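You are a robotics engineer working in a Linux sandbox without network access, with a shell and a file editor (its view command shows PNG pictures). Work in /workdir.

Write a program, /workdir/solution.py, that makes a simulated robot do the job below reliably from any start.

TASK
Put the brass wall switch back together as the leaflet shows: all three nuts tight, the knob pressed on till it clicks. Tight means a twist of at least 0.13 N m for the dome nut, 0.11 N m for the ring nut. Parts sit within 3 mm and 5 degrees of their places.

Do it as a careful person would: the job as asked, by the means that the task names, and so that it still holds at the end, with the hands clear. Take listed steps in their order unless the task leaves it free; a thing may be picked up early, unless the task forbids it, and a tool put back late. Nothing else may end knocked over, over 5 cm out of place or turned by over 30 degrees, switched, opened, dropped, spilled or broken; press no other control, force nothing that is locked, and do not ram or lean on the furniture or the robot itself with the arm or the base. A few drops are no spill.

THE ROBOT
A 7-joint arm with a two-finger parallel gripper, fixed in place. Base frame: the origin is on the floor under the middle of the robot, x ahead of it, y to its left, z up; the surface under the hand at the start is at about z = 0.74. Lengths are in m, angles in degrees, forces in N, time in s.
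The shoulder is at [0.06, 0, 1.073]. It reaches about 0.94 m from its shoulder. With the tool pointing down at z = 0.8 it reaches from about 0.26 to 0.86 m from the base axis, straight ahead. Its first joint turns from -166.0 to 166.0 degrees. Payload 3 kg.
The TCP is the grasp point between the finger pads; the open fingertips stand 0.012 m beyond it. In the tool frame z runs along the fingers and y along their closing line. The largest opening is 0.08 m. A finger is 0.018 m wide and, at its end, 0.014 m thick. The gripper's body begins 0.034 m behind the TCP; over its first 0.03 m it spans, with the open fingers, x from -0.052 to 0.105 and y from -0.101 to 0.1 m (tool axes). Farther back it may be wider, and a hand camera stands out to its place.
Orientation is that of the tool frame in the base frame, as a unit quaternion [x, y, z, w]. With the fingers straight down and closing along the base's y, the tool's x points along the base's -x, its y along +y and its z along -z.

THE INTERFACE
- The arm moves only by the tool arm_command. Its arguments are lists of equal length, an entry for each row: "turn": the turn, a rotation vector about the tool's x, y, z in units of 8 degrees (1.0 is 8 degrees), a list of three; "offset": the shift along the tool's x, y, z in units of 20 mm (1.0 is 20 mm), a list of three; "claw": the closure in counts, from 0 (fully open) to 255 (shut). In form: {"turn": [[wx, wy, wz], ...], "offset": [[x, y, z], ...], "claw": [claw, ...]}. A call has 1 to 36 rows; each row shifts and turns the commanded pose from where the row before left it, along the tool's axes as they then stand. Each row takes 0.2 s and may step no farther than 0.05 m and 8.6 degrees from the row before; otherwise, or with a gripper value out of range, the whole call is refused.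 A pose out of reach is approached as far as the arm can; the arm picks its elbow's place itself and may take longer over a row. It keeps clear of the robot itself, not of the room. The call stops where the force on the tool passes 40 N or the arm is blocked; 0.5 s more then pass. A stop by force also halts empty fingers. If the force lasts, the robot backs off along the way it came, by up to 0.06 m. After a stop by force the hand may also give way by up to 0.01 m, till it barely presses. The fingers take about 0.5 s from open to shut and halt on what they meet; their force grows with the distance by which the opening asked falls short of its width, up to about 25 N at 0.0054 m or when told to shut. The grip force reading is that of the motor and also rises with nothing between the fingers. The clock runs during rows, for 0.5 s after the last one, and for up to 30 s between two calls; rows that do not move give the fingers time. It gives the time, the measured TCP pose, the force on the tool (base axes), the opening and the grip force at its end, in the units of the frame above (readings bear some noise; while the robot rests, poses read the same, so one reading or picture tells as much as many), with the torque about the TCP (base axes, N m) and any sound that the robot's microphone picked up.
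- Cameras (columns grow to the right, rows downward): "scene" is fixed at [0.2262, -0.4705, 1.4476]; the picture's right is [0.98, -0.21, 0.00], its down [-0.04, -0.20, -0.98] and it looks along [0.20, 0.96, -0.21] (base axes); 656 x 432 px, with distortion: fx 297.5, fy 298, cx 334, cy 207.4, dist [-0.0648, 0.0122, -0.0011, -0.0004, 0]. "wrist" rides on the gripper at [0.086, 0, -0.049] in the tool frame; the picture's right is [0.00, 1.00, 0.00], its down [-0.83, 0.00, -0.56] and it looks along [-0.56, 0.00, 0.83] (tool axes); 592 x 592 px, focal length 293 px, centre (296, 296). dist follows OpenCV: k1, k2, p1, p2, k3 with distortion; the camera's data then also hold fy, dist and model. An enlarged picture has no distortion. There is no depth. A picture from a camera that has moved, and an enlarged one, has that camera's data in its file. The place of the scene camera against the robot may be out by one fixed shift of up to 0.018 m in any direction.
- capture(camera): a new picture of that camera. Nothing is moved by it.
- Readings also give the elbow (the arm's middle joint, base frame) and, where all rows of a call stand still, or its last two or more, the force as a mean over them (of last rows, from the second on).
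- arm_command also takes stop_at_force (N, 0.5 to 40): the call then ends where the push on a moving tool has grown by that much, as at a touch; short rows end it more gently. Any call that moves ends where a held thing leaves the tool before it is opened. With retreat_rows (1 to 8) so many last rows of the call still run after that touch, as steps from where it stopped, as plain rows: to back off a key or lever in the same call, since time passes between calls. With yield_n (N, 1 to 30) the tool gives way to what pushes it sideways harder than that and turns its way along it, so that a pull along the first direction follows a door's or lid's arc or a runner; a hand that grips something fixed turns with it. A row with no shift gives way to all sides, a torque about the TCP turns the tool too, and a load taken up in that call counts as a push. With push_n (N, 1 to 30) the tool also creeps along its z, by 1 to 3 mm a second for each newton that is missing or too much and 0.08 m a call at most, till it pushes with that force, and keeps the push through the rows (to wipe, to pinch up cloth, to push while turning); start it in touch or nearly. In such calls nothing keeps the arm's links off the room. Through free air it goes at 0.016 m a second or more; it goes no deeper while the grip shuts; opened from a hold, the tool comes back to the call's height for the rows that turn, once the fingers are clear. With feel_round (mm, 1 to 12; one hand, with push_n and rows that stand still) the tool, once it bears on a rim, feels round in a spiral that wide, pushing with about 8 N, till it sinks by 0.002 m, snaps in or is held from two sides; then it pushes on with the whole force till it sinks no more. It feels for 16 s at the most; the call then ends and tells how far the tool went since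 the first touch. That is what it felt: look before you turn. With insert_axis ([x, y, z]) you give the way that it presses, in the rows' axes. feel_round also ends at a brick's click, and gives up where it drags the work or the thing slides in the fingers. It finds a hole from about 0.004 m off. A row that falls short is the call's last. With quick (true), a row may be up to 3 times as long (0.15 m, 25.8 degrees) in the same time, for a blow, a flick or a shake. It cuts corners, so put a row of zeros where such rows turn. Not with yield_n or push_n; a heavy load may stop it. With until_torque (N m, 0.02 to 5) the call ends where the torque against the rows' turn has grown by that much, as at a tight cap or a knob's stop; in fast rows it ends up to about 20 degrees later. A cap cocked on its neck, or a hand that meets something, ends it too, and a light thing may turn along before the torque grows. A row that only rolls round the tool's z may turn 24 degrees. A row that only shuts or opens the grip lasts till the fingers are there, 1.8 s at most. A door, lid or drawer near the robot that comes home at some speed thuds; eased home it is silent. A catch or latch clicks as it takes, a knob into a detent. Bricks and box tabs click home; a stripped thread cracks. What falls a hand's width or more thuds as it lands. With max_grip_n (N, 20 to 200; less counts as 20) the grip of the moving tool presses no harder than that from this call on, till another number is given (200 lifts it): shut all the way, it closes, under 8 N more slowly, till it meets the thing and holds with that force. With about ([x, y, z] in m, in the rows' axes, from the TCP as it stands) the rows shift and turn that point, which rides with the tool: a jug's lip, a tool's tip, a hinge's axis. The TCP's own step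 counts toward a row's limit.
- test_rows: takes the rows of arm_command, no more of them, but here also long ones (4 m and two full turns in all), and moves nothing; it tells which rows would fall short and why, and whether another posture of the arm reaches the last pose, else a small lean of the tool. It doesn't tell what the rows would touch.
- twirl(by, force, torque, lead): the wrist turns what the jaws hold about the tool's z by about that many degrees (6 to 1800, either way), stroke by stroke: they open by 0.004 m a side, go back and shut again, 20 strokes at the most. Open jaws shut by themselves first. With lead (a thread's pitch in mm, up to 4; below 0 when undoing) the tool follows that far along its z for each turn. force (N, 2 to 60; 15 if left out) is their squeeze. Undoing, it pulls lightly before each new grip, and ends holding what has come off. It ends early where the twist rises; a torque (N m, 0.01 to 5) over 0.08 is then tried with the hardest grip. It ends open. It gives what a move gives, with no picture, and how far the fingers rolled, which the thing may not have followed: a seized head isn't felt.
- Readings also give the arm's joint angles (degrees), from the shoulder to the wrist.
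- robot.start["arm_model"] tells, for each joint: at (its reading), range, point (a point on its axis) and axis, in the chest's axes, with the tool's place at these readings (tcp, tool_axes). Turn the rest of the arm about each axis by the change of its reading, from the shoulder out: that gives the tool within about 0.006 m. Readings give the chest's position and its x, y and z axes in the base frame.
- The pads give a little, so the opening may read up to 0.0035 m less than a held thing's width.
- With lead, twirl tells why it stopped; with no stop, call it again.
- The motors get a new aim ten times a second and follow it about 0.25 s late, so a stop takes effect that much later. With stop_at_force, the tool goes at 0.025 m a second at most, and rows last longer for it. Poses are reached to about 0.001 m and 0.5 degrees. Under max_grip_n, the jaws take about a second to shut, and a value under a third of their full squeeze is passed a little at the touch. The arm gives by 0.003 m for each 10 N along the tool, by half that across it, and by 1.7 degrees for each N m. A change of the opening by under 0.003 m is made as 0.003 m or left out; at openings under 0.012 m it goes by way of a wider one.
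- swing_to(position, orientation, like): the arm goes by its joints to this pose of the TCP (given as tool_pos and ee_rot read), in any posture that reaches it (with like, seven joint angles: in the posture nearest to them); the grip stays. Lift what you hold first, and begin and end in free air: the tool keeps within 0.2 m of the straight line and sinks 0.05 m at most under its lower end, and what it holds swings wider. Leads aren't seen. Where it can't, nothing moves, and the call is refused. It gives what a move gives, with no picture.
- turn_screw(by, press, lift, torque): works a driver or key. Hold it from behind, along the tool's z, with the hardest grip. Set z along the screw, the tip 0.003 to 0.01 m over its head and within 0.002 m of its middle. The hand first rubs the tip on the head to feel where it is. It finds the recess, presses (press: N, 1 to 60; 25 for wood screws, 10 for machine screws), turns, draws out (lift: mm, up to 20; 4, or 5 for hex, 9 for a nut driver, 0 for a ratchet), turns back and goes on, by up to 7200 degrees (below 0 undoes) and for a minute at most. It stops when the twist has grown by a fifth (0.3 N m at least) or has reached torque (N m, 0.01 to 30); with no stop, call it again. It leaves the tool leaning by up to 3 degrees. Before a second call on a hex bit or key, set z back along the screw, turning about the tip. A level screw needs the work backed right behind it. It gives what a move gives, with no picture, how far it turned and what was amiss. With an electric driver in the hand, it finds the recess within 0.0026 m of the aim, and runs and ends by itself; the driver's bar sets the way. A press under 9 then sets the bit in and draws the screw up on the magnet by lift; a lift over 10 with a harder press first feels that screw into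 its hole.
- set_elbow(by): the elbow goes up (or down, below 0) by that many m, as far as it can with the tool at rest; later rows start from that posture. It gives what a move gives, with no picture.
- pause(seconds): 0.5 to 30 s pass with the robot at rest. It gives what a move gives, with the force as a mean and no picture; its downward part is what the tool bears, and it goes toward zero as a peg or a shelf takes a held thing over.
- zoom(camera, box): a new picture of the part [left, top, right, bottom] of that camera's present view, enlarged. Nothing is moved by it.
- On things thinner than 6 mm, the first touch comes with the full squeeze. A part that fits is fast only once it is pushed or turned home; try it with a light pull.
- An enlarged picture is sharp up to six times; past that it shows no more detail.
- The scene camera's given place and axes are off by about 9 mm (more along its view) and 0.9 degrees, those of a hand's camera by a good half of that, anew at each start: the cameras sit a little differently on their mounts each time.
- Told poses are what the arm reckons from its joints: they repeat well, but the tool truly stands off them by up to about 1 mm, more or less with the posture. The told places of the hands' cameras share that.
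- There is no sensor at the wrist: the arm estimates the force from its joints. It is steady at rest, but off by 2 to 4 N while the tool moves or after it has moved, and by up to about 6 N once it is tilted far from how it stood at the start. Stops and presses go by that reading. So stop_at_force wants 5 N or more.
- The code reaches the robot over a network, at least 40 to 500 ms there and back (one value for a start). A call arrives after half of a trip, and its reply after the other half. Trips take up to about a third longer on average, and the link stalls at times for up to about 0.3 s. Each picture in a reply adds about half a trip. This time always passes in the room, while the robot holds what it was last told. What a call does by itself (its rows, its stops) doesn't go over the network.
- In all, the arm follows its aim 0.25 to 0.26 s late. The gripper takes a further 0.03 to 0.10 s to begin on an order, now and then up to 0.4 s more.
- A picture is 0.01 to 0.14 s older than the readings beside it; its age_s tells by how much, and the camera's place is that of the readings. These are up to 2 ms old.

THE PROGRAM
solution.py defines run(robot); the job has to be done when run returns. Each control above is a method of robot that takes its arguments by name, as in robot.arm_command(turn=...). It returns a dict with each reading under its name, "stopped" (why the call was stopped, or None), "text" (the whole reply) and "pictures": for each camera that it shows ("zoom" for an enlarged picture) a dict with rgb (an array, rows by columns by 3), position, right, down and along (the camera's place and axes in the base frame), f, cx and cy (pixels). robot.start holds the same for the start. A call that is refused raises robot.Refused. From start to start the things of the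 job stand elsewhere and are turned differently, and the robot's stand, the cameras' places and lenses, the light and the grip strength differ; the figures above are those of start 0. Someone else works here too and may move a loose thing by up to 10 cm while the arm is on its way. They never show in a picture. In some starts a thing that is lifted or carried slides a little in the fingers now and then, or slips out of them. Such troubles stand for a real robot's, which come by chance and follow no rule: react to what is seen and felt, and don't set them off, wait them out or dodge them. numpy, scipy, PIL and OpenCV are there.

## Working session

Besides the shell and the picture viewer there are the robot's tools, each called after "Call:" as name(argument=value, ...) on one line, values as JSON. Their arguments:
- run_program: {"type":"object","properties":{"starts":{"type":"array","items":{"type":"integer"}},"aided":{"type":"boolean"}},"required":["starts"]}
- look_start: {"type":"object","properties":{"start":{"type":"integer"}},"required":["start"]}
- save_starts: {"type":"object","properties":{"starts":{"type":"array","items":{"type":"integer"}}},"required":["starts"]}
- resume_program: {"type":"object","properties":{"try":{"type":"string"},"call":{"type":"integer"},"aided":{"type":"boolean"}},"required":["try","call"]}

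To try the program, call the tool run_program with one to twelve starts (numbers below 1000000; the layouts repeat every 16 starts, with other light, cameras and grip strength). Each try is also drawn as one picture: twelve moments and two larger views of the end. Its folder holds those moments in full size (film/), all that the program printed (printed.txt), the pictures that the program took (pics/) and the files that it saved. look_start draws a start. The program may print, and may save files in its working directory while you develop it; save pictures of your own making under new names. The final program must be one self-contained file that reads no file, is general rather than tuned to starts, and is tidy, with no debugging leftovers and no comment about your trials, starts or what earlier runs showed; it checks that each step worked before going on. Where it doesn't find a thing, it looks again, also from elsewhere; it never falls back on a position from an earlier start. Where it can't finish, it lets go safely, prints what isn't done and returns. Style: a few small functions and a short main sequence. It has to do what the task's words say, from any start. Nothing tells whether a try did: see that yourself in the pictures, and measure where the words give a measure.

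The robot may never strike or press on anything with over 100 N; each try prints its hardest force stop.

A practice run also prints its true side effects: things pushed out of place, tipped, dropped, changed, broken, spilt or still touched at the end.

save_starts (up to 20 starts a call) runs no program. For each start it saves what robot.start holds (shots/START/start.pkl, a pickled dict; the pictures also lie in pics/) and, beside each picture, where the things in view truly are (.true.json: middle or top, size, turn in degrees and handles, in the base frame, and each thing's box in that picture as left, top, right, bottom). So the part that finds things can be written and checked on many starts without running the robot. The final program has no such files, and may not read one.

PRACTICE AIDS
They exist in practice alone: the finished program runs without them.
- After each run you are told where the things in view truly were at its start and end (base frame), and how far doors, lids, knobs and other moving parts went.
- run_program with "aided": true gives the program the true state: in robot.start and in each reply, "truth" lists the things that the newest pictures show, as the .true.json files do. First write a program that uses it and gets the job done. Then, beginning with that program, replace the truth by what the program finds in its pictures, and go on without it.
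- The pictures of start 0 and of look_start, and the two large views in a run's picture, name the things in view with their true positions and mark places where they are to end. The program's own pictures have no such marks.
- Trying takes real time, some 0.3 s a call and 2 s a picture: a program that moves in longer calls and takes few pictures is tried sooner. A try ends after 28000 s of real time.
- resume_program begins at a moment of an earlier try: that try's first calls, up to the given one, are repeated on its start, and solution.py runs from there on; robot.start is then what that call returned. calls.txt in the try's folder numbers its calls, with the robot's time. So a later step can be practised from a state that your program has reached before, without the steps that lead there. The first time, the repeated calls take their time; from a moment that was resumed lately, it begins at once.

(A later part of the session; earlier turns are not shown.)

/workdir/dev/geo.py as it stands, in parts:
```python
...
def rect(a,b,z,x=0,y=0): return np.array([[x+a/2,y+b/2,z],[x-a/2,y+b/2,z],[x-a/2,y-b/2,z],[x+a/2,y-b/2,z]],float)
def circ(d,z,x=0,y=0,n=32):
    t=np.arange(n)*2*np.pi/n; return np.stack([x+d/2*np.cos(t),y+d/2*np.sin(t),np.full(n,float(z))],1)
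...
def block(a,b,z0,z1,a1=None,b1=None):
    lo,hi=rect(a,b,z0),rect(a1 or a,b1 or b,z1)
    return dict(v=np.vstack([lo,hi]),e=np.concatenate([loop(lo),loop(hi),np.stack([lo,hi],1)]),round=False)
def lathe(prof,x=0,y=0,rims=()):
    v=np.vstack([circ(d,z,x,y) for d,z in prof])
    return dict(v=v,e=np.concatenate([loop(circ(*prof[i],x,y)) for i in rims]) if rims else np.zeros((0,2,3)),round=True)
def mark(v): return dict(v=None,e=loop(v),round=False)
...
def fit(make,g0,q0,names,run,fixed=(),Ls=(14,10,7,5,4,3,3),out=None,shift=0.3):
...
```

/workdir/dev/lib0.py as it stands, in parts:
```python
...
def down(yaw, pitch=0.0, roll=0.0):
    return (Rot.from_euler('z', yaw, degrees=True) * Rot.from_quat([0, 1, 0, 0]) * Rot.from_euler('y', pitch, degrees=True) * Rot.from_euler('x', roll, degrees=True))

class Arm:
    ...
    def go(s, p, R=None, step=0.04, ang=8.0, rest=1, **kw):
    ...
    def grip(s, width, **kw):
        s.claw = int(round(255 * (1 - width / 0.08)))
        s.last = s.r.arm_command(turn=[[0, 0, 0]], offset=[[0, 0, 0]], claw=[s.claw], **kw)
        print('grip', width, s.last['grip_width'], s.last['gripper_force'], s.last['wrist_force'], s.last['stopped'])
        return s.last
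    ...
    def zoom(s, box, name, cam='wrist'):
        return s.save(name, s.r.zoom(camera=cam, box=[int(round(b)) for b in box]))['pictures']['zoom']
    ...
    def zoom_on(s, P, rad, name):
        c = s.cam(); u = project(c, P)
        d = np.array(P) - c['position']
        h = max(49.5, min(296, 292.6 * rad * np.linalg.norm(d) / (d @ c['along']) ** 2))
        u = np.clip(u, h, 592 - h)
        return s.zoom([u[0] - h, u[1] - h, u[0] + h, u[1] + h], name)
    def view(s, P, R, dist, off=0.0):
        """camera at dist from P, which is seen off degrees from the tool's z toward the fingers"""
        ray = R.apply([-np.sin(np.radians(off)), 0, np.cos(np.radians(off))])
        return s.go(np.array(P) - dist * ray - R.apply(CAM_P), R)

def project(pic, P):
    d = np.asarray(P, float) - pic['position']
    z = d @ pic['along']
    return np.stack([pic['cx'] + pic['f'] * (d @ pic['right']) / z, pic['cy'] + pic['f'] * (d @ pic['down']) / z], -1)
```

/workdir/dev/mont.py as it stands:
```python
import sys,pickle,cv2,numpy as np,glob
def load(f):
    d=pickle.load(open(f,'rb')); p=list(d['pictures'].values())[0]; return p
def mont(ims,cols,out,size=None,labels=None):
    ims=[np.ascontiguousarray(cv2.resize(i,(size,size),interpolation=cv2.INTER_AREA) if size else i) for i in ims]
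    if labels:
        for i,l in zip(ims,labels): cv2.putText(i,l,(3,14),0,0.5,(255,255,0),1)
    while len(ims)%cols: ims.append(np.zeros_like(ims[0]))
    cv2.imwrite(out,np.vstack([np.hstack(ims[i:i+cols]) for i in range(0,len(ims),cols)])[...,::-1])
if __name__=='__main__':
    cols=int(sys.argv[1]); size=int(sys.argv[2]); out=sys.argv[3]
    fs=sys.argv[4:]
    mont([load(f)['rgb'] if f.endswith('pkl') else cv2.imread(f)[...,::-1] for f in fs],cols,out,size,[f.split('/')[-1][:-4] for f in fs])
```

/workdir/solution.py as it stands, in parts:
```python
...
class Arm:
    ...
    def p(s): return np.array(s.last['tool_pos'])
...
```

View /workdir/tmp/a.png

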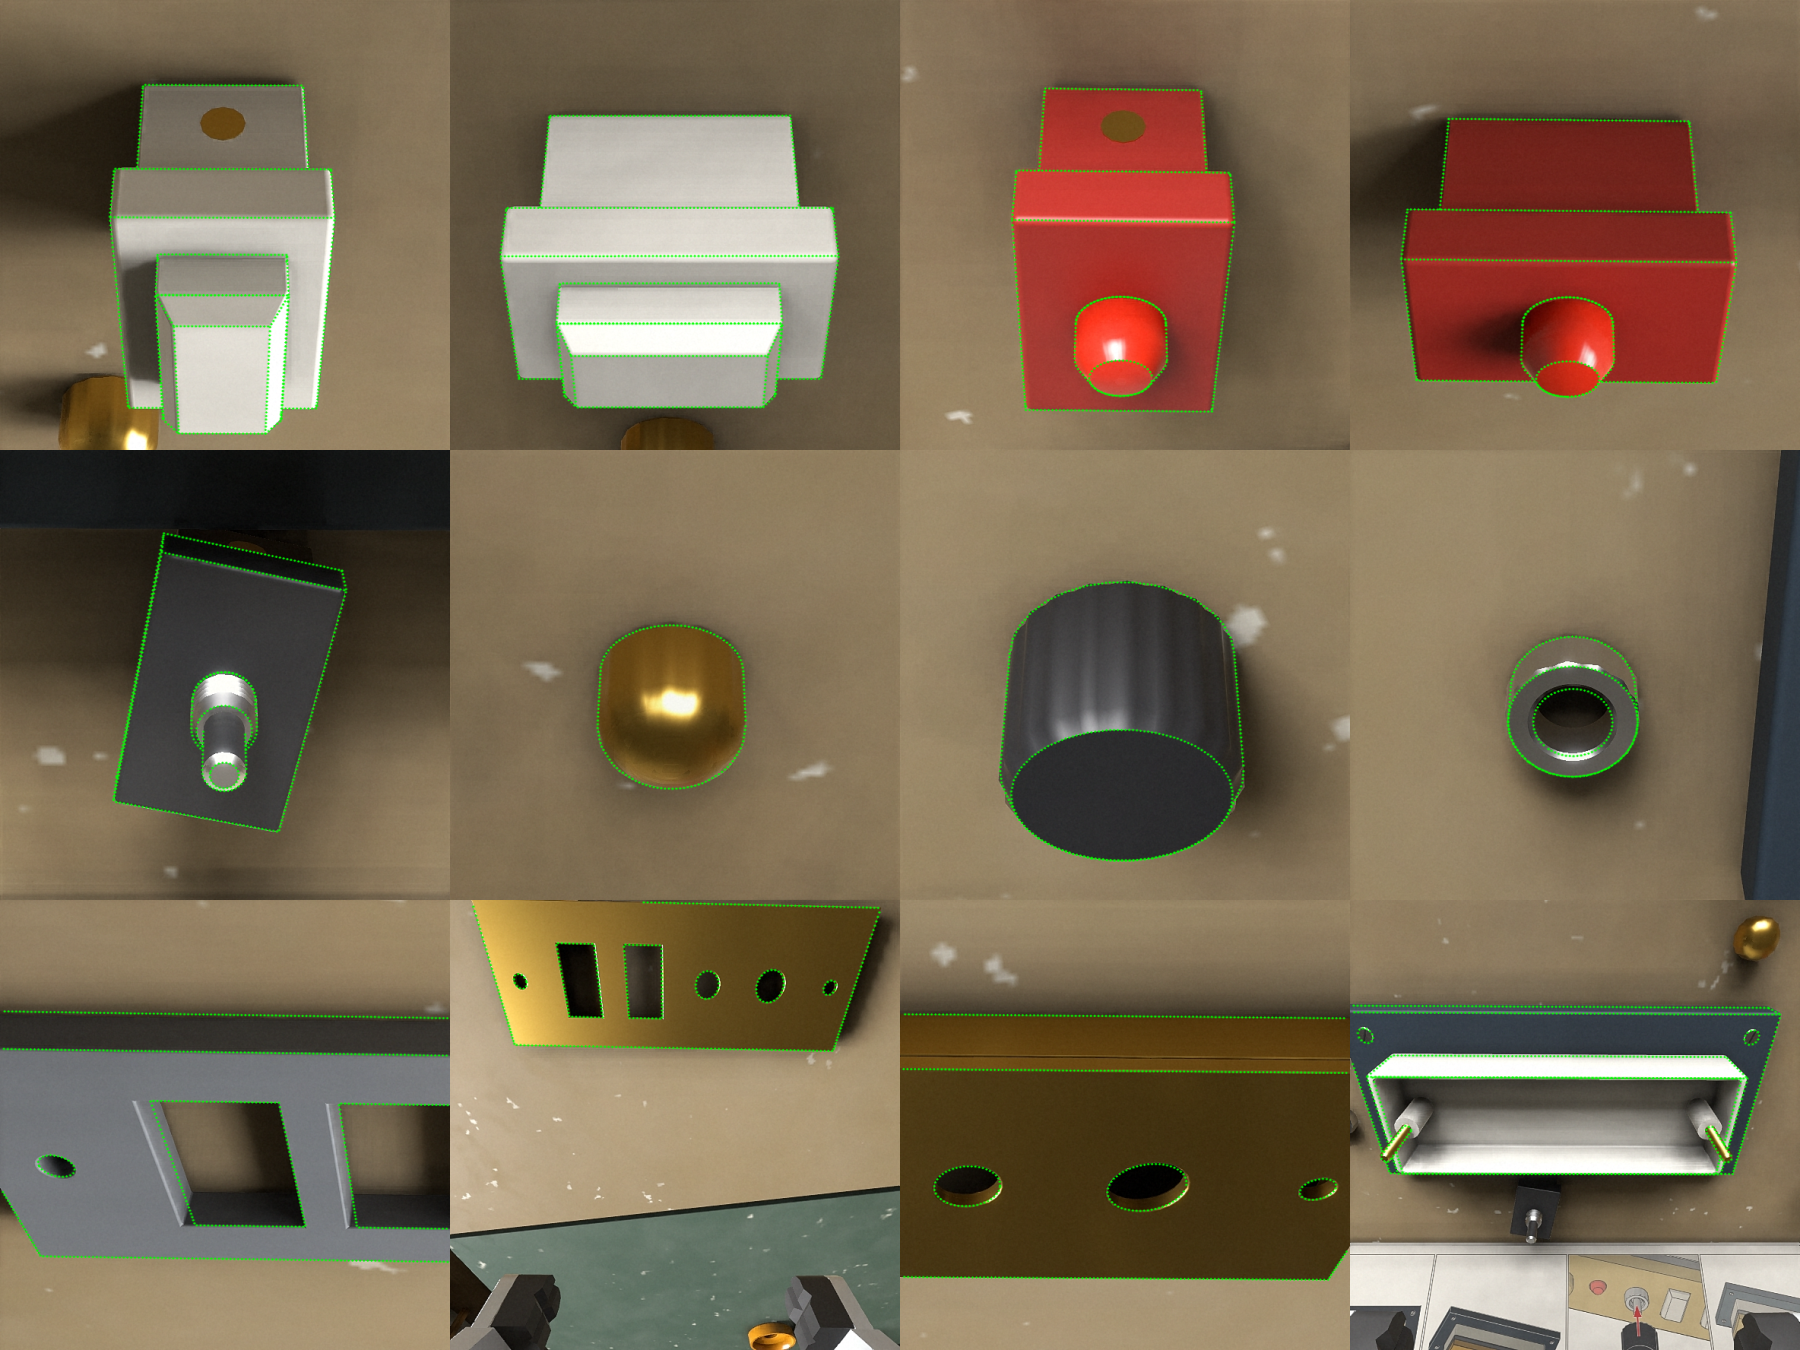

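```bash
cd /workdir; cat > tmp/g2.py <<'E'
import sys; sys.path.insert(0,'dev')
from geo import *
R='runs/005_start0/'; Z=739.1; ims=[]
ims+=fit(lambda g:[block(g.A,g.B,0,g.z)]+[mark(rect(g.a,g.b,g.z,k*g.p)) for k in(-1.5,-.5,.5,1.5)]+[mark(circ(g.d,g.z,k*g.s)) for k in(-1,1)],dict(A=176,B=58,z=8,a=23.4,b=35.4,p=31,d=6,s=76),[226.6,677.2,50.55,738.8],[f'grid{i}' for i in range(6)],R,Ls=(3,3,3,3,2,2))[4:5]
ims+=fit(lambda g:[block(g.A,g.B,0,g.z),block(g.a,g.b,g.z,g.z1),mark(rect(g.a2,g.b2,g.z1))]+[lathe([(g.d,g.z1),(g.d,g.z2-1),(g.d-2,g.z2)],k*g.s) for k in(-1,1)]+[mark(circ(g.sd,g.z+.5,i*g.sx,j*g.sy)) for i in(-1,1) for j in(-1,1)],dict(A=220,B=100,z=14,a=176,b=58,z1=44,a2=170,b2=52,d=4.6,z2=70,s=76,sd=7.5,sx=98,sy=38),[487.4,432.3,-45.1,739],[f'box{i}' for i in range(4)],R,Ls=(2,2,2,2,2))[1:2]
mont(ims,2,'tmp/a.png',700)
E
python3 tmp/g2.py
cat > dev/e4.py <<'E'
def run(robot):
    a = Arm(robot); a.verbose = False
    B = np.array([0.4875, 0.4323, 0.739]); ax = np.array([0.706, -0.708, 0]); ay = np.array([0.708, 0.706, 0])
    a.go([0.42, 0.38, 1.0], down(45))
    k = 0
    for sx, yaw, pitch, off in [(1,45,0,0),(1,45,0,35),(1,-10,-10,40),(-1,100,-10,40),(-1,45,0,35),(-1,45,0,0)]:
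        P = B + sx * 0.076 * ax + [0, 0, 0.05]
        a.view(P, down(yaw, pitch), 0.15, off); a.zoom_on(P, 0.035, f'stud{k}'); k += 1
    a.go([0.35, 0.35, 0.95], down(45)); a.go([0.45, 0.25, 0.80], down(0))
    for i, w in enumerate([0.08, 0.04, 0.015, 0.0]):
        a.grip(w)
        a.zoom([296 - 220, 152, 296 + 220, 592], f'fing{i}')
    a.grip(0.04)
    a.zoom([140, 370, 300, 530], 'fing4'); a.zoom([290, 370, 450, 530], 'fing5')
    sc = robot.start['pictures']['scene']
    Pt = np.array([0.50, -0.10, 1.20])
    a.go([0.45, 0.25, 1.0]); a.go([0.5, 0.1, 1.2])
    for i, (yaw, roll) in enumerate([(-40, 0), (55, 0), (10, 0)]):
        a.go(Pt, down(yaw, 0, roll))
        u = project(sc, Pt + [0, 0, 0.01]); a.zoom([u[0] - 55, u[1] - 36, u[0] + 55, u[1] + 36], f'side{i}', 'scene')
E
cat dev/lib0.py dev/e4.py > solution.py
```

```text
pose [226.3721 677.1624  50.5515 738.514 ] med 0.23331088572741066 {'A': 176.29, 'B': 57.84, 'z': 8.36, 'a': 23.07, 'b': 35.02, 'p': 31.07, 'd': 6.08, 's': 76.12} shift 0.28963075024436497
pose [487.1014 431.9466 -45.1061 739.188 ] med 0.25390280038118573 {'A': 219.75, 'B': 99.87, 'z': 14.03, 'a': 175.89, 'b': 57.52, 'z1': 42.29, 'a2': 170.86, 'b2': 51.93, 'd': 4.64, 'z2': 69.45, 's': 75.99, 'sd': 7.54, 'sx': 98.13, 'sy': 37.67} shift 0.24849342455487755
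```

Call:
run_program(starts=[0])

```text
start 0: the program ran to its end; ended at 38 s after 34 calls; force stops 0; side effects: none; picture: runs/006_start0/film.png
truly, at the start (base frame, m): switch grid middle [0.227, 0.677, 0.744], turned 51.0 degrees; rocker switch middle [0.3, 0.531, 0.759], turned 118.0 degrees; rocker switch middle [0.308, 0.387, 0.759], turned -137.0 degrees; dimmer module middle [0.551, 0.47, 0.766], turned -57.0 degrees; pilot lamp middle [0.38, 0.591, 0.759], turned 115.0 degrees; brass cover plate middle [0.719, 0.221, 0.746], turned 36.0 degrees; dome nut middle [0.365, 0.44, 0.747], turned 166.0 degrees; dome nut middle [0.279, 0.448, 0.747], turned 37.0 degrees; ring nut middle [0.596, 0.348, 0.744], turned -143.0 degrees; dimmer knob middle [0.566, 0.188, 0.75], turned 117.0 degrees
truly, at the end (base frame, m): switch grid middle [0.227, 0.677, 0.744], turned 51.0 degrees; rocker switch middle [0.3, 0.531, 0.759], turned 118.0 degrees; rocker switch middle [0.308, 0.387, 0.759], turned -137.0 degrees; dimmer module middle [0.551, 0.47, 0.766], turned -57.0 degrees; pilot lamp middle [0.38, 0.591, 0.759], turned 115.0 degrees; brass cover plate middle [0.719, 0.221, 0.746], turned 36.0 degrees; dome nut middle [0.365, 0.44, 0.747], turned 166.0 degrees; dome nut middle [0.279, 0.448, 0.747], turned 37.0 degrees; ring nut middle [0.596, 0.348, 0.744], turned -143.0 degrees; dimmer knob middle [0.566, 0.188, 0.75], turned 117.0 degrees
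grip 0.08 0.08 0.0 [-0.3, -0.6, 0.6] None
grip 0.04 0.0399 0.0 [-0.3, -0.6, 0.7] None
grip 0.015 0.0149 0.1 [-0.4, -0.7, 0.6] None
grip 0.0 0.0 19.9 [-0.4, -0.5, 0.7] None
grip 0.04 0.0399 0.0 [-0.4, -0.5, 0.6] None
```

```bash
cd /workdir; R=runs/006_start0; cp runs/005_start0/h.npy $R/; python3 dev/mont.py 4 400 tmp/a.png $R/stud?.pkl $R/fing?.pkl; python3 - <<'E'
import cv2,glob,numpy as np
f=sorted(glob.glob('/workdir/runs/006_start0/pics/*zoom.png'))[-3:]
cv2.imwrite('/workdir/tmp/b.png',np.hstack([cv2.imread(x) for x in f]))
E
```

```text
(no output)
```

View /workdir/tmp/a.png

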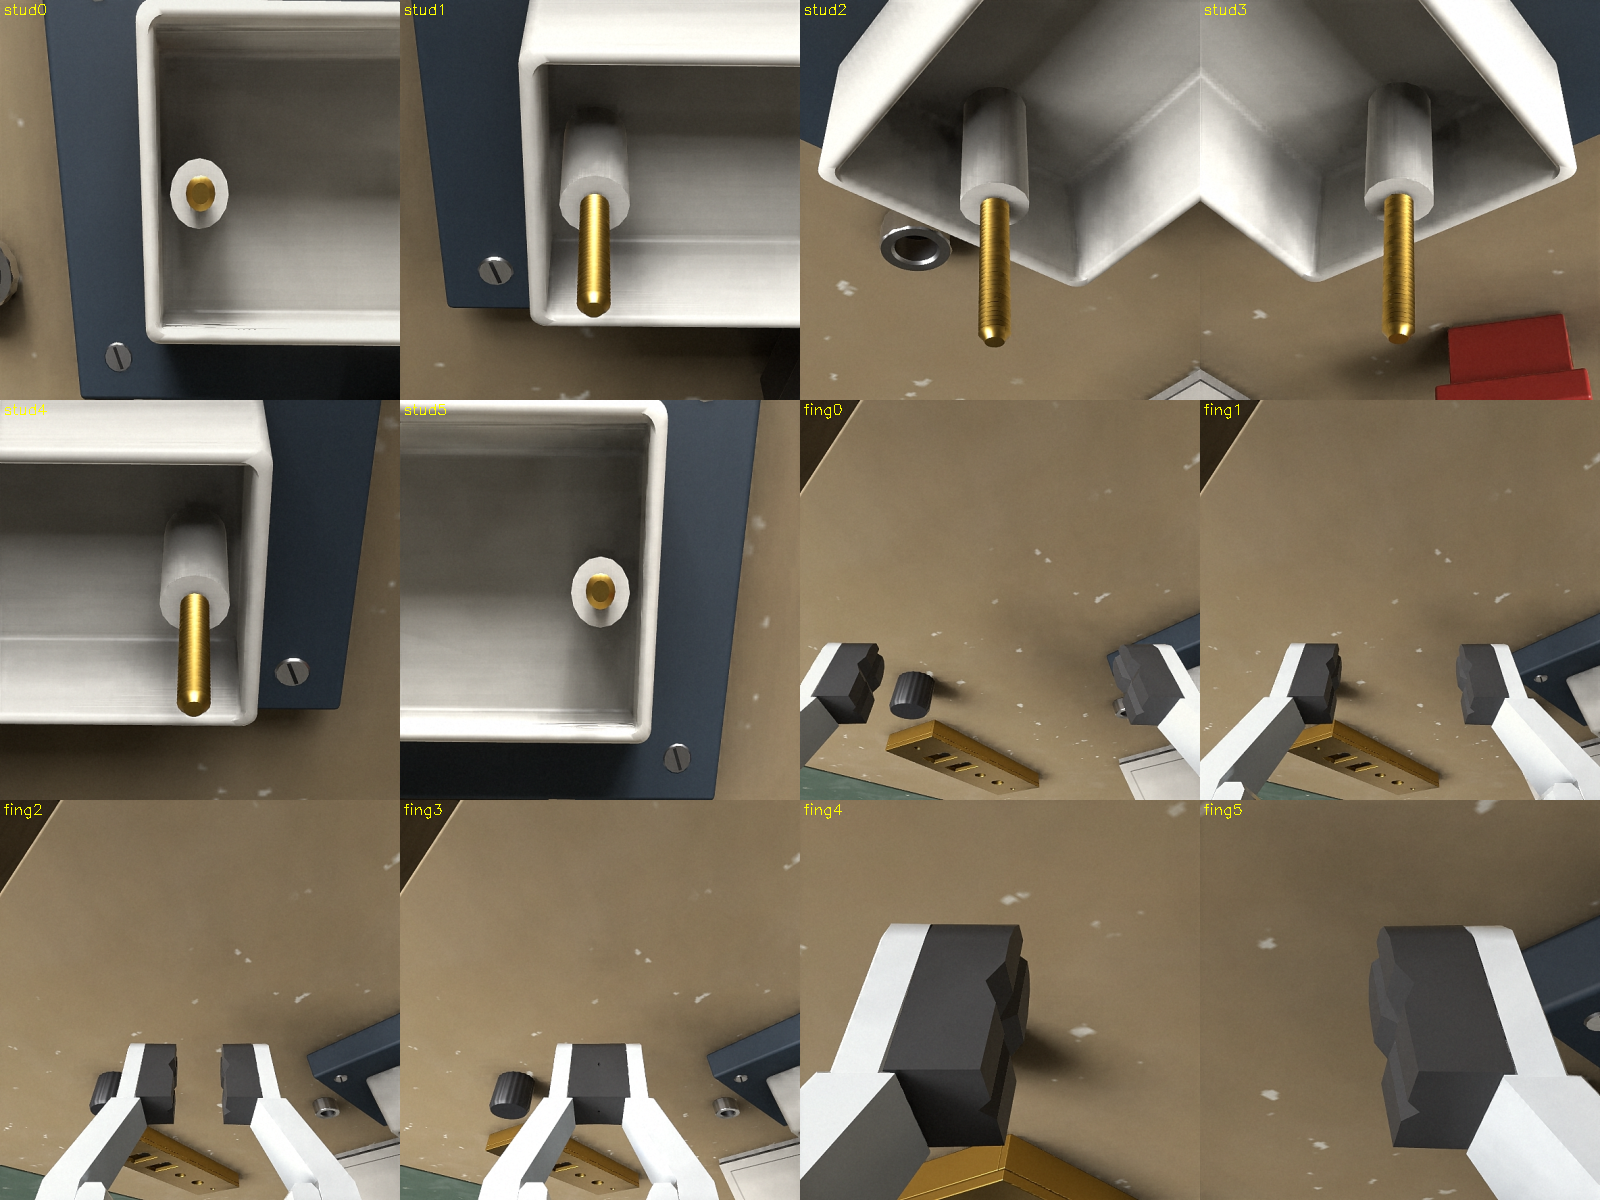

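View /workdir/tmp/b.png

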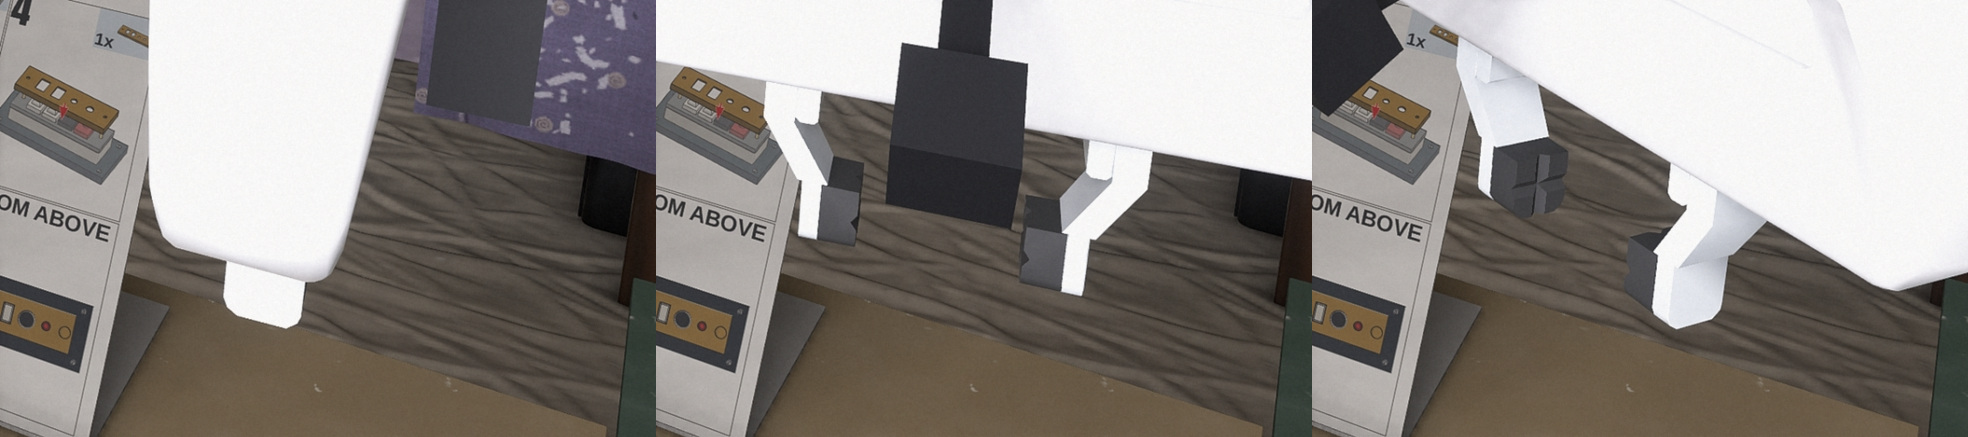

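```bash
cd /workdir; cat > tmp/g3.py <<'E'
import sys; sys.path.insert(0,'dev')
from geo import *
R='runs/006_start0/'; ims=[]
ims+=fit(lambda g:[block(220,100,0,g.z),dict(block(g.a,g.b,g.z,g.z1),open=1),mark(rect(g.a2,g.b2,g.z1))]+[lathe([(g.d,g.zb),(g.d,g.z3),(g.d2,g.z2)],k*76,rims=(2,)) for k in(-1,1)]+[mark(circ(g.bd,g.zb,k*76)) for k in(-1,1)]+[mark(circ(g.sd,g.zs,i*g.sx,j*g.sy)) for i in(-1,1) for j in(-1,1)],dict(z=14,a=176,b=58,z1=42,a2=170,b2=52,d=5,d2=3,z3=68,z2=70,sd=7.5,sx=98,sy=38,zs=15,bd=12,zb=42),[487.2,432.1,-45.1,739.1],[f'stud{i}' for i in range(6)],R,Ls=(5,4,4,3,2,2))
mont(ims,3,'tmp/a.png',450)
E
python3 tmp/g3.py
mkdir -p src; cat > src/10_geometry.py <<'E'
MM = 0.001


def shift(x=0.0, y=0.0, z=0.0):
    pose = np.eye(4)
    pose[:3, 3] = x, y, z
    return pose


def turn(x=0.0, y=0.0, z=0.0):
    """The pose of a rotation vector, in degrees."""
    pose = np.eye(4)
    pose[:3, :3] = cv2.Rodrigues(np.radians([x, y, z], dtype=float))[0]
    return pose


def nudge(step):
    """The pose of a small step: a shift in mm and a rotation vector in degrees."""
    return shift(*np.multiply(step[:3], MM)) @ turn(*step[3:])


def step_between(start, end):
    """The step, as nudge takes it, that leads from one pose to another."""
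    change = inv(start) @ end
    return np.r_[change[:3, 3] / MM, Rotation.from_matrix(change[:3, :3]).as_rotvec(degrees=True)]


def apply(pose, points):
    return np.asarray(points) @ pose[:3, :3].T + pose[:3, 3]


def heading(pose):
    return np.degrees(np.arctan2(pose[1, 0], pose[0, 0]))


def wrap(angle, period=360.0):
    return (angle + period / 2) % period - period / 2


def rectangle(length, width, z, x=0.0):
    return MM * np.array([[x + i * length / 2, j * width / 2, z] for i, j in ((1, 1), (-1, 1), (-1, -1), (1, -1))])


def circle(diameter, z, x=0.0, y=0.0):
    angles = np.linspace(0, 2 * np.pi, 24, endpoint=False)
    return MM * np.c_[x + diameter / 2 * np.cos(angles), y + diameter / 2 * np.sin(angles), np.full(24, z)]


def sides(corners):
    return np.stack([corners, np.roll(corners, -1, 0)], 1)


def half_spaces(corners):
    return np.unique(ConvexHull(corners).equations.round(7), axis=0)


class Shape:
    """A rigid thing as convex solids and the edges that show on it. Its origin is the middle of its foot;
    measures are given in mm."""

    def __init__(self):
        self.solids, self.rounds, self.edges, self.corners = [], [], np.zeros((0, 2, 3)), np.zeros((0, 3))

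    def solid(self, corners):
        self.solids.append(half_spaces(corners))
        self.corners = np.vstack([self.corners, corners])
        return self

    def marks(self, *loops):
        self.edges = np.concatenate([self.edges] + [sides(loop) for loop in loops])
        return self

    def block(self, length, width, bottom, top, taper=0.0):
        low, high = rectangle(length, width, bottom), rectangle(length - 2 * taper, width - 2 * taper, top)
        self.edges = np.concatenate([self.edges, np.stack([low, high], 1)])
        return self.marks(low, high).solid(np.vstack([low, high]))

    def turned(self, *profile, x=0.0):
        """A round solid from its (diameter, height) pairs."""
        self.rounds.append(np.vstack([circle(diameter, z, x) for diameter, z in profile]))
        return self.solid(self.rounds[-1])
E
cat > src/20_parts.py <<'E'
STUDS = (-76.0, 76.0)
WINDOWS = (-46.5, -15.5, 15.5, 46.5)


def module():
    return Shape().block(22, 34, 1, 20).block(27, 42, 20, 28)


def back_box():
    box = Shape().block(220, 100, 0, 14).block(176, 58, 14, 42).marks(rectangle(170, 52, 42))
    for x in STUDS:
        box.turned((5, 42), (5, 68), (3, 70), x=x).marks(circle(7.5, 15, x * 98 / 76, 38), circle(7.5, 15, x * 98 / 76, -38))
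    return box


def strip(thickness):
    return Shape().block(176, 58, 0, thickness).marks(*(circle(6, thickness, x) for x in STUDS))


SHAPES = {
    "box": back_box(),
    "grid": strip(8).marks(*(rectangle(23, 35, 8, x) for x in WINDOWS)),
    "plate": strip(12).marks(*(rectangle(17.4, 29.4, 12, x) for x in WINDOWS[:2]),
                             circle(11.4, 12, WINDOWS[2]), circle(13.4, 12, WINDOWS[3])),
    "rocker": module().block(16, 28, 28, 34.3).block(16, 28, 34.3, 37.5, taper=2),
    "dimmer": module().turned((10, 28), (10, 37), (8.5, 38)).turned((6, 38), (6, 50), (4, 51)),
    "lamp": module().turned((12, 28), (12, 33.7), (8, 36.5)).marks(circle(8, 36.5)),
    "dome": Shape().turned((17.7, 0), (17.7, 8.5), (17, 10.2), (15.5, 11.7), (13, 13), (9.6, 14.1), (5.6, 14.8), (1.2, 15)),
    "ring": Shape().turned((17.5, 0), (17.5, 8)).marks(circle(17.3, 8), circle(10.6, 7.6)),
    "knob": Shape().turned((26.8, 0), (26.8, 17), (24, 20)).marks(circle(24, 20)),
}
E
cat > src/30_vision.py <<'E'
class View:
    """A picture, with the camera's told pose, the correction to it, and what may stand in the way."""

    def __init__(self, picture, correction, blockers=()):
        axes = Rotation.from_matrix(np.c_[picture["right"], picture["down"], picture["along"]])
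        self.told = shift(*picture["position"])
        self.told[:3, :3] = axes.as_matrix()
        self.correction, self.blockers = correction, list(blockers)
        self.focal, self.centre = picture["f"], np.array([picture["cx"], picture["cy"]]) - 0.5
        self.rgb = np.asarray(picture["rgb"])
        self.tones = cv2.GaussianBlur(np.sqrt(self.rgb.astype(np.float32) + 4), (0, 0), 0.7)

    @property
    def camera(self):
        return self.told @ self.correction

    def pixels(self, local):
        return self.centre + self.focal * local[..., :2] / np.maximum(local[..., 2:], 1e-3)

    def project(self, points):
        return self.pixels(apply(inv(self.camera), points))

    def contains(self, pixels, margin=3):
        return ((pixels > margin) & (pixels < np.array(self.rgb.shape[1::-1]) - 1 - margin)).all(-1)


def placed_solids(shape, pose):
    return [planes @ inv(pose) for planes in shape.solids]


def hidden(points, eye, solids):
    """Which points lie behind one of the convex solids, as seen from the eye."""
    behind = np.zeros(len(points), bool)
    for planes in solids:
        rate = (eye - points) @ planes[:, :3].T
        reach = -(points @ planes[:, :3].T + planes[:, 3] + 0.08 * MM) / np.where(abs(rate) < 1e-12, 1e-12, rate)
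        behind |= np.where(rate < 0, reach, 0).max(1).clip(0) < np.where(rate >= 0, reach, 1).min(1)
    return behind


def contour(shape, pose, view, spacing=4.0):
    """Points along the edges that the view should show: in the shape's frame, as pixels, and their normals."""
    edges = [shape.edges]
    for corners in shape.rounds:
        outline = cv2.convexHull(view.project(apply(pose, corners)).astype(np.float32), returnPoints=False)
        edges.append(sides(corners[outline.ravel()]))
    edges = np.concatenate(edges)
    ends = view.project(apply(pose, edges))
    runs = ends[:, 1] - ends[:, 0]
    lengths = np.linalg.norm(runs, axis=1).clip(1e-6, 2000)
    along = np.interp(np.arange(spacing / 2, lengths.sum(), spacing), np.r_[0, lengths.cumsum()], np.arange(len(edges) + 1))
    index, share = along.astype(int), (along % 1)[:, None]
    points = edges[index, 0] * (1 - share) + edges[index, 1] * share
    normals = runs[index, ::-1] * [1, -1] / np.linalg.norm(runs[index], axis=1, keepdims=True).clip(1e-6)
    world = apply(pose, points)
    pixels = view.project(world)
    shown = view.contains(pixels)
    shown[shown] = ~hidden(world[shown], view.camera[:3, 3], placed_solids(shape, pose) + view.blockers)
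    return points[shown], pixels[shown], normals[shown]


def nearest_edges(view, pixels, normals, reach):
    """How far along each normal the picture has its likeliest edge, and how clear that edge is (0 to 1)."""
    steps = np.arange(-reach - 1, reach + 1.01, 0.5)
    profile = 0
    for aside in (-1.5, 0, 1.5):
        spots = (pixels + aside * normals[:, ::-1] * [1, -1])[:, None] + steps[:, None] * normals[:, None]
        profile += cv2.remap(view.tones, spots.astype(np.float32), None, cv2.INTER_LINEAR, borderMode=cv2.BORDER_REPLICATE) / 3
    slope = np.linalg.norm(profile[:, 2:] - profile[:, :-2], axis=2)
    before, here, after, steps = slope[:, :-2], slope[:, 1:-1], slope[:, 2:], steps[2:-2]
    peaks = (here >= before) & (here >= after)
    best = np.arange(len(pixels)), (np.sqrt(here) * peaks * np.exp(-(steps / reach) ** 2)).argmax(1)
    fine = (before[best] - after[best]) / (before[best] - 2 * here[best] + after[best] - 1e-9)
    return steps[best[1]] + fine.clip(-1, 1) / 4, ((here[best] - 0.08) / 0.4).clip(0, 1) * peaks.any(1)


def fit(shape, pose, views, freedom, reaches=(12, 8, 5, 3, 2), camera_freedom=None):
    """Moves a shape till its edges lie on those of the views. The freedoms give the doubt in each part of a
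    step (see nudge); with camera_freedom the views' correction is fitted too."""
    doubt = np.r_[freedom, camera_freedom or []]
    step, correction = np.zeros(len(doubt)), views[0].correction

    def misses(trial):
        moved, camera = pose @ nudge(trial[:6]), correction @ nudge(trial[6:]) if camera_freedom else correction
        return np.concatenate([((view.pixels(apply(inv(view.told @ camera) @ moved, points)) - goals) * normals).sum(1)
                               for view, points, normals, goals, _ in matches])

    for reach in reaches:
        matches = []
        for view in views:
            points, pixels, normals = contour(shape, pose @ nudge(step[:6]), view)
            if len(points):
                offsets, clarity = nearest_edges(view, pixels, normals, reach)
                matches.append((view, points, normals, pixels + offsets[:, None] * normals, clarity))
        if not matches:
            break
        miss, clarity = misses(step), np.concatenate([match[-1] for match in matches])
        slopes = np.stack([(misses(step + probe) - miss) / 1e-3 for probe in np.eye(len(step)) * 1e-3], 1)
        change, stiffness = np.zeros(len(step)), 10 / doubt ** 2
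        for _ in range(8):
            weighted = slopes.T * clarity / (1 + ((miss + slopes @ change) * 4 / reach) ** 2)
            change = -np.linalg.solve(weighted @ slopes + np.diag(stiffness), weighted @ miss + stiffness * step)
        step += change
        for view in views if camera_freedom else ():
            view.correction = correction @ nudge(step[6:])
    return pose @ nudge(step[:6])


def support(shape, pose, view):
    """The share of the shape's edges that the view bears out."""
    _, pixels, normals = contour(shape, pose, view)
    if len(pixels) < 12:
        return 0.0
    offsets, clarity = nearest_edges(view, pixels, normals, 5)
    return float(np.mean(np.sqrt(clarity) * (abs(offsets) < 1.6)))
E
cat > src/00_head.py <<'E'
"""Puts the brass wall switch together: grid, four modules, cover plate, three nuts, knob."""
import cv2
import numpy as np
from numpy.linalg import inv, norm
from scipy.spatial import ConvexHull
from scipy.spatial.transform import Rotation
E
cat > dev/build.sh <<'E'
#!/bin/bash
# usage: build.sh out files...
out=$1; shift; : > $out; first=1
for f in "$@"; do [ $first = 1 ] || printf '\n\n' >> $out; first=0; cat $f >> $out; done
E
chmod +x dev/build.sh
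```

```text
pose [487.3843 432.0604 -45.1052 739.113 ] med 0.43689450621605325 {'z': 13.87, 'a': 176.08, 'b': 57.75, 'z1': 42.13, 'a2': 169.46, 'b2': 52.09, 'd': 4.97, 'd2': 2.94, 'z3': 68.12, 'z2': 69.59, 'sd': 7.13, 'sx': 98.01, 'sy': 37.8, 'zs': 15.63, 'bd': 11.99, 'zb': 42.96} shift 0.3951285904756624
```

```bash
cd /workdir; cat > dev/lib1.py <<'E'
import pickle
np.set_printoptions(precision=2, suppress=True, linewidth=160)
DOWN = turn(y=180)
MOUNT = shift(0.086, 0, -0.0482); MOUNT[:3, :3] = Rotation.from_matrix(np.c_[[0, 1, 0], [-0.8268, 0, -0.5625], [-0.5625, 0, 0.8268]]).as_matrix()
ON_TABLE = (5, 5, 0.3, 0.1, 0.1, 10)
IN_HAND = (3, 0.3, 3, 0.7, 3, 0.7)

def azimuth(p): return np.degrees(np.arctan2(p[1], p[0] - 0.06))
def yaw_of(T):
    az = azimuth(T[:3, 3]); y = np.degrees(np.arctan2(T[1, 1], T[0, 1])) - 90
    return az + 45 + wrap(y - az - 45)

class Hand:
    def __init__(s, robot, h):
        s.robot = robot; s.last = robot.start; s.aim = s.pose; s.claw = int(round(255 * (1 - s.last['grip_width'] / 0.08))); s.corr = nudge(h); s.quiet = True
    @property
    def pose(s):
        T = shift(*s.last['tool_pos']); T[:3, :3] = Rotation.from_quat(s.last['ee_rot']).as_matrix(); return T
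    def path(s, goal, speed):
        a, b = yaw_of(s.aim), yaw_of(goal)
        t0, t1 = turn(z=-a) @ s.aim, turn(z=-b) @ goal
        rv = step_between(t0, t1)[3:]; d = goal[:3, 3] - s.aim[:3, 3]
        n = max(1, int(np.ceil(max(norm(d) / speed, (abs(b - a) + norm(rv)) / 8))))
        out = []
        for k in np.arange(1, n + 1) / n:
            T = turn(z=a + (b - a) * k) @ t0 @ turn(*rv * k); T[:3, 3] = s.aim[:3, 3] + d * k; out.append(T)
        return out
    def rows(s, steps, **kw):
        steps = np.array(steps, float)
        s.last = s.robot.arm_command(turn=(steps[:, 3:] / 8).tolist(), offset=(steps[:, :3] / 20).tolist(), claw=[s.claw] * len(steps), **kw)
    def move(s, goal, speed=0.04, tag=None, **kw):
        P = [s.aim] + s.path(goal, speed) + [goal]
        steps = [step_between(a, b) for a, b in zip(P, P[1:])]
        for i in range(0, len(steps), 36):
            s.rows(steps[i:i + 36], **kw)
            if s.last['stopped']: break
        e = step_between(goal, s.pose)
        s.aim = s.pose if s.last['stopped'] or norm(e[:3]) > 4 or 'push_n' in kw else goal @ nudge(0.3 * e * (not kw))
        if tag or s.last['stopped']: s.say(tag, e)
    def say(s, tag, e=None):
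        print(tag, 'z', s.last['tool_pos'][2], 'e', e, 'F', s.last['wrist_force'], 'T', s.last['torque'], 'w', s.last['grip_width'], s.last['gripper_force'], s.last['stopped'], s.last['clock'],
              {k: v for k, v in s.last.items() if k not in ('stopped', 'text', 'clock', 'tool_pos', 'ee_rot', 'wrist_force', 'torque', 'grip_width', 'gripper_force', 'joint angles', 'elbow', "joints allow a turn about the tool's z of", 'chest position', 'chest axes', 'truth', 'pictures', 'mean force', 'arm_model')})
    def grip(s, w, tag=None, **kw):
        s.claw = int(round(255 * (1 - w / 0.08))); s.rows([[0] * 6], **kw)
        if tag: s.say(tag)
    def look(s, points):
        cam = inv(s.pose @ MOUNT @ s.corr); q = apply(cam, points); u = 296 + 292.6 * q[:, :2] / q[:, 2:]
        half = np.clip(np.ptp(u, axis=0).max() / 2 + 15, 50, 296); c = np.clip((u.min(0) + u.max(0)) / 2, half, 592 - half)
        pic = s.robot.zoom(camera='wrist', box=[int(round(v)) for v in (*(c - half), *(c + half))])['pictures']['zoom']
        v = View(pic, s.corr); v.tool = v.told @ inv(MOUNT); w = s.last['grip_width']
        for side in (1, -1):
            for pts in ([(x, w / 2 + y, z) for x in (-.0095, .0095) for y in (0, .0145) for z in (.012, -.008)],
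                        [(x, w / 2 + y, z) for x in (-.011, .011) for y, z in ((.007, -.008), (.016, -.004), (.017, -.025), (.027, -.022))]):
                v.blockers.append(half_spaces(apply(v.tool, np.array(pts) * [1, side, 1])))
        return v
    def draw(s, v, items, name):
        im = v.rgb.copy()
        for shape, T in items:
            for u in contour(shape, T, v, 6)[1]: cv2.circle(im, tuple((u * 16).astype(int)), 14, (0, 255, 0), -1, cv2.LINE_AA, 4)
        cv2.imwrite(name + '.png', im[..., ::-1])

def lift(h, z):
    if h.aim[2, 3] < z - 0.002: h.move(shift(z=z - h.aim[2, 3]) @ h.aim)
def travel(h, goal, z=0.88):
    lift(h, z); h.move(shift(z=max(0, z - goal[2, 3])) @ goal); h.move(goal)
def best_tool(T, height):
    c = [T @ shift(z=height) @ turn(z=k) @ DOWN for k in (0, 180)]
    return min(c, key=lambda t: abs(yaw_of(t) - azimuth(t[:3, 3]) - 20))
def pick(h, name, T, height, width, tool=None, gap=0.012):
    S = SHAPES[name]; G = inv(T) @ (best_tool(T, height) if tool is None else tool)
    h.grip(min(0.08, width + gap))
    travel(h, T @ G @ shift(0.0 if name in ('grid', 'plate') else -0.04, 0, -0.14 if name in ('grid', 'plate') else -0.09))
    v = h.look(apply(T, S.corners)); T1 = fit(S, T, [v], ON_TABLE if name not in ('dome', 'ring', 'knob') else (5, 5, .3, .1, .1, .01), (20, 12, 8, 5, 3, 2) if name not in ('grid', 'plate') else (4, 3, 2))
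    print(name, 'seen', step_between(T, T1), support(S, T1, v)); h.draw(v, [(S, T1)], name + '_seen')
    T = shift(*T1[:2, 3], T[2, 3]) @ turn(z=heading(T1))
    h.move(T @ G @ shift(z=-0.06)); h.move(T @ G @ shift(z=-0.02)); h.move(T @ G, 0.003, 'down', stop_at_force=8)
    h.grip(0, 'grip'); G = inv(T) @ h.pose; G[1, 3] = 0
    lift(h, 0.87); h.say('lifted')
    return inv(G)
def held(h, name, H, tag):
    S = SHAPES[name]; v = h.look(apply(h.pose @ H, S.corners))
    T = fit(S, v.tool @ H, [v], IN_HAND if name not in ('dome', 'ring', 'knob') else (3, .3, 3, .7, 1, .01), (12, 8, 5, 3, 2)); H1 = inv(v.tool) @ T
    print(name, 'held', step_between(H, H1), support(S, T, v), H1[:3, 3] * 1000); h.draw(v, [(S, T)], name + '_' + tag)
    return H1
def seat(B, x, z, H, psi=90):
    c = [B @ shift(x * MM, 0, z * MM) @ turn(z=k) @ inv(H) for k in (0, 180)]
    return min(c, key=lambda t: abs(yaw_of(t) - azimuth(t[:3, 3]) - psi))
H0 = [-0.27, -4.40, 8.70, 0.209, 0.269, -0.40]; Z = 0.7391
B = shift(0.4873, 0.4321, Z) @ turn(z=-45.1)
def at(x, y, yaw): return shift(x, y, Z) @ turn(z=yaw)
E
cat > dev/e5.py <<'E'
def run(robot):
    h = Hand(robot, H0)
    H = pick(h, 'grid', at(.2265, .6772, 50.55), 0.0135, 0.058, gap=0.02)
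    H = held(h, 'grid', H, 'h0')
    goal = seat(B, 0, 42, H)
    travel(h, shift(z=0.034) @ goal); h.say('hover', step_between(shift(z=0.034) @ goal, h.pose))
    H = held(h, 'grid', H, 'h1'); goal = seat(B, 0, 42, H)
    h.move(shift(z=0.031) @ goal, tag='near')
    h.move(shift(z=0.022) @ goal, 0.001, 'in', stop_at_force=7)
    h.move(shift(z=-0.002) @ goal, 0.002, 'home', stop_at_force=7)
    h.grip(0.07); lift(h, 0.90)
    for i, (name, T, x) in enumerate([('rocker', at(.3079, .387, -136.8), -46.5), ('rocker', at(.300, .531, 118), -15.5), ('lamp', at(.380, .5915, 114.5), 46.5), ('dimmer', at(.5505, .470, -56.85), 15.5)]):
        H = pick(h, name, T, 0.0215 + 0.012, 0.042, gap=0.008)
        H = held(h, name, H, 'h0')
        goal = seat(B, x, 30, H)
        travel(h, shift(z=0.03) @ goal, 0.89)
        H = held(h, name, H, 'h1'); goal = seat(B, x, 30, H)
        h.move(shift(z=0.023) @ goal, tag='near')
        h.move(shift(z=0.015) @ goal, 0.001, 'in', stop_at_force=7)
        h.move(shift(z=-0.003) @ goal, 0.002, 'home', stop_at_force=7)
        h.grip(0.05); lift(h, 0.90)
    v = h.look(apply(B, SHAPES['box'].corners))
E
dev/build.sh solution.py src/00* src/10* src/20* src/30* dev/lib1.py dev/e5.py
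```

```text
(no output)
```

Call:
run_program(starts=[0])

```text
start 0: the program ran to its end; ended at 130 s after 96 calls; force stops 0; side effects: none; picture: runs/007_start0/film.png
truly, at the start (base frame, m): switch grid middle [0.227, 0.677, 0.744], turned 51.0 degrees; rocker switch middle [0.3, 0.531, 0.759], turned 118.0 degrees; rocker switch middle [0.308, 0.387, 0.759], turned -137.0 degrees; dimmer module middle [0.551, 0.47, 0.766], turned -57.0 degrees; pilot lamp middle [0.38, 0.591, 0.759], turned 115.0 degrees; brass cover plate middle [0.719, 0.221, 0.746], turned 36.0 degrees; dome nut middle [0.365, 0.44, 0.747], turned 166.0 degrees; dome nut middle [0.279, 0.448, 0.747], turned 37.0 degrees; ring nut middle [0.596, 0.348, 0.744], turned -143.0 degrees; dimmer knob middle [0.566, 0.188, 0.75], turned 117.0 degrees
truly, at the end (base frame, m): switch grid middle [0.488, 0.432, 0.787], turned 135.0 degrees; rocker switch middle [0.477, 0.443, 0.79], turned 135.0 degrees; rocker switch middle [0.455, 0.465, 0.79], turned -45.0 degrees; dimmer module middle [0.499, 0.421, 0.797], turned -45.0 degrees; pilot lamp middle [0.521, 0.4, 0.79], turned 135.0 degrees; brass cover plate middle [0.719, 0.221, 0.746], turned 36.0 degrees; dome nut middle [0.365, 0.44, 0.747], turned 166.0 degrees; dome nut middle [0.279, 0.448, 0.747], turned 37.0 degrees; ring nut middle [0.596, 0.348, 0.744], turned -143.0 degrees; dimmer knob middle [0.566, 0.188, 0.75], turned 117.0 degrees; leaflet middle [0.643, 0.592, 0.873], turned -45.0 degrees
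[-0.1, -0.5, 1.0] T [0.03, -0.1, -0.09] w 0.0414 24.4 None 91.3 {}
lifted z 0.8703 e None F [1.3, -2.1, 0.5] T [0.23, -0.02, -0.14] w 0.0414 24.5 None 92.8 {}
lamp held [ 0.02  0.03  0.69 -0.21 -0.32 -0.03] 0.6535426378250122 [ 0.12  0.03 33.01]
lamp held [-0.25  0.05  0.11  0.09 -0.1  -0.15] 0.7059729695320129 [ 0.37  0.08 32.9 ]
near z 0.8246 e [ 0.43  0.14  0.4  -0.06  0.03  0.07] F [0.0, -0.6, 1.4] T [0.06, -0.18, -0.03] w 0.0414 24.8 None 98.8 {}
in z 0.817 e [ 0.08 -0.07  0.   -0.11 -0.08  0.07] F [-0.4, -1.9, 0.5] T [0.18, -0.22, -0.09] w 0.0414 25.4 None 101.2 {}
home z 0.8037 e [-0.53 -0.55 -4.7  -0.11 -0.08  0.07] F [0.5, -1.1, 1.0] T [0.05, -0.07, 0.0] w 0.0414 25.2 stopped in row 11: the force on the tool changed by as much as was asked; the commanded pose now lies on the row's line, as far along as the tool got 104.0 {'stopped in row 11': "the force on the tool changed by as much as was asked; the commanded pose now lies on the row's line, as far along as the tool got"}
dimmer seen [-0.75 -0.22  0.02 -0.01  0.    0.19] 0.7696488499641418
down z 0.7801 e [-0.73 -1.79 -7.5   0.92 -0.23  0.06] F [1.7, -2.0, 1.4] T [0.34, 0.1, -0.1] w 0.0502 0.0 stopped in row 8: the force on the tool changed by as much as was asked; the commanded pose now lies on the row's line, as far along as the tool got 114.3 {'stopped in row 8': "the force on the tool changed by as much as was asked; the commanded pose now lies on the row's line, as far along as the tool got"}
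grip z 0.78 e None F [0.9, -2.8, 1.3] T [0.39, 0.03, -0.11] w 0.0409 25.1 None 115.4 {}
lifted z 0.8697 e None F [0.3, -0.4, 0.9] T [-0.1, -0.07, -0.04] w 0.0409 25.1 None 116.8 {}
dimmer held [0.42 0.18 0.81 0.3  0.39 0.17] 0.7515649795532227 [ 1.16  0.39 40.08]
dimmer held [-0.1   0.04 -0.04  0.09  0.07 -0.12] 0.791083812713623 [ 1.06  0.35 40.12]
near z 0.8319 e [-0.11 -0.25  0.32  0.02 -0.1   0.18] F [0.3, -1.6, -0.1] T [0.17, 0.04, 0.04] w 0.0409 24.6 None 121.7 {}
in z 0.824 e [-0.11 -0.68  0.22  0.03 -0.1  -0.28] F [-0.3, -1.3, 0.2] T [0.14, -0.02, -0.09] w 0.0409 25.1 None 124.3 {}
home z 0.8107 e [-0.08 -0.85 -4.48  0.03 -0.1  -0.28] F [-0.5, 0.1, 1.7] T [0.03, -0.07, 0.0] w 0.0409 24.9 stopped in row 11: the force on the tool changed by as much as was asked; the commanded pose now lies on the row's line, as far along as the tool got 127.1 {'stopped in row 11': "the force on the tool changed by as much as was asked; the commanded pose now lies on the row's line, as far along as the tool got"}
```

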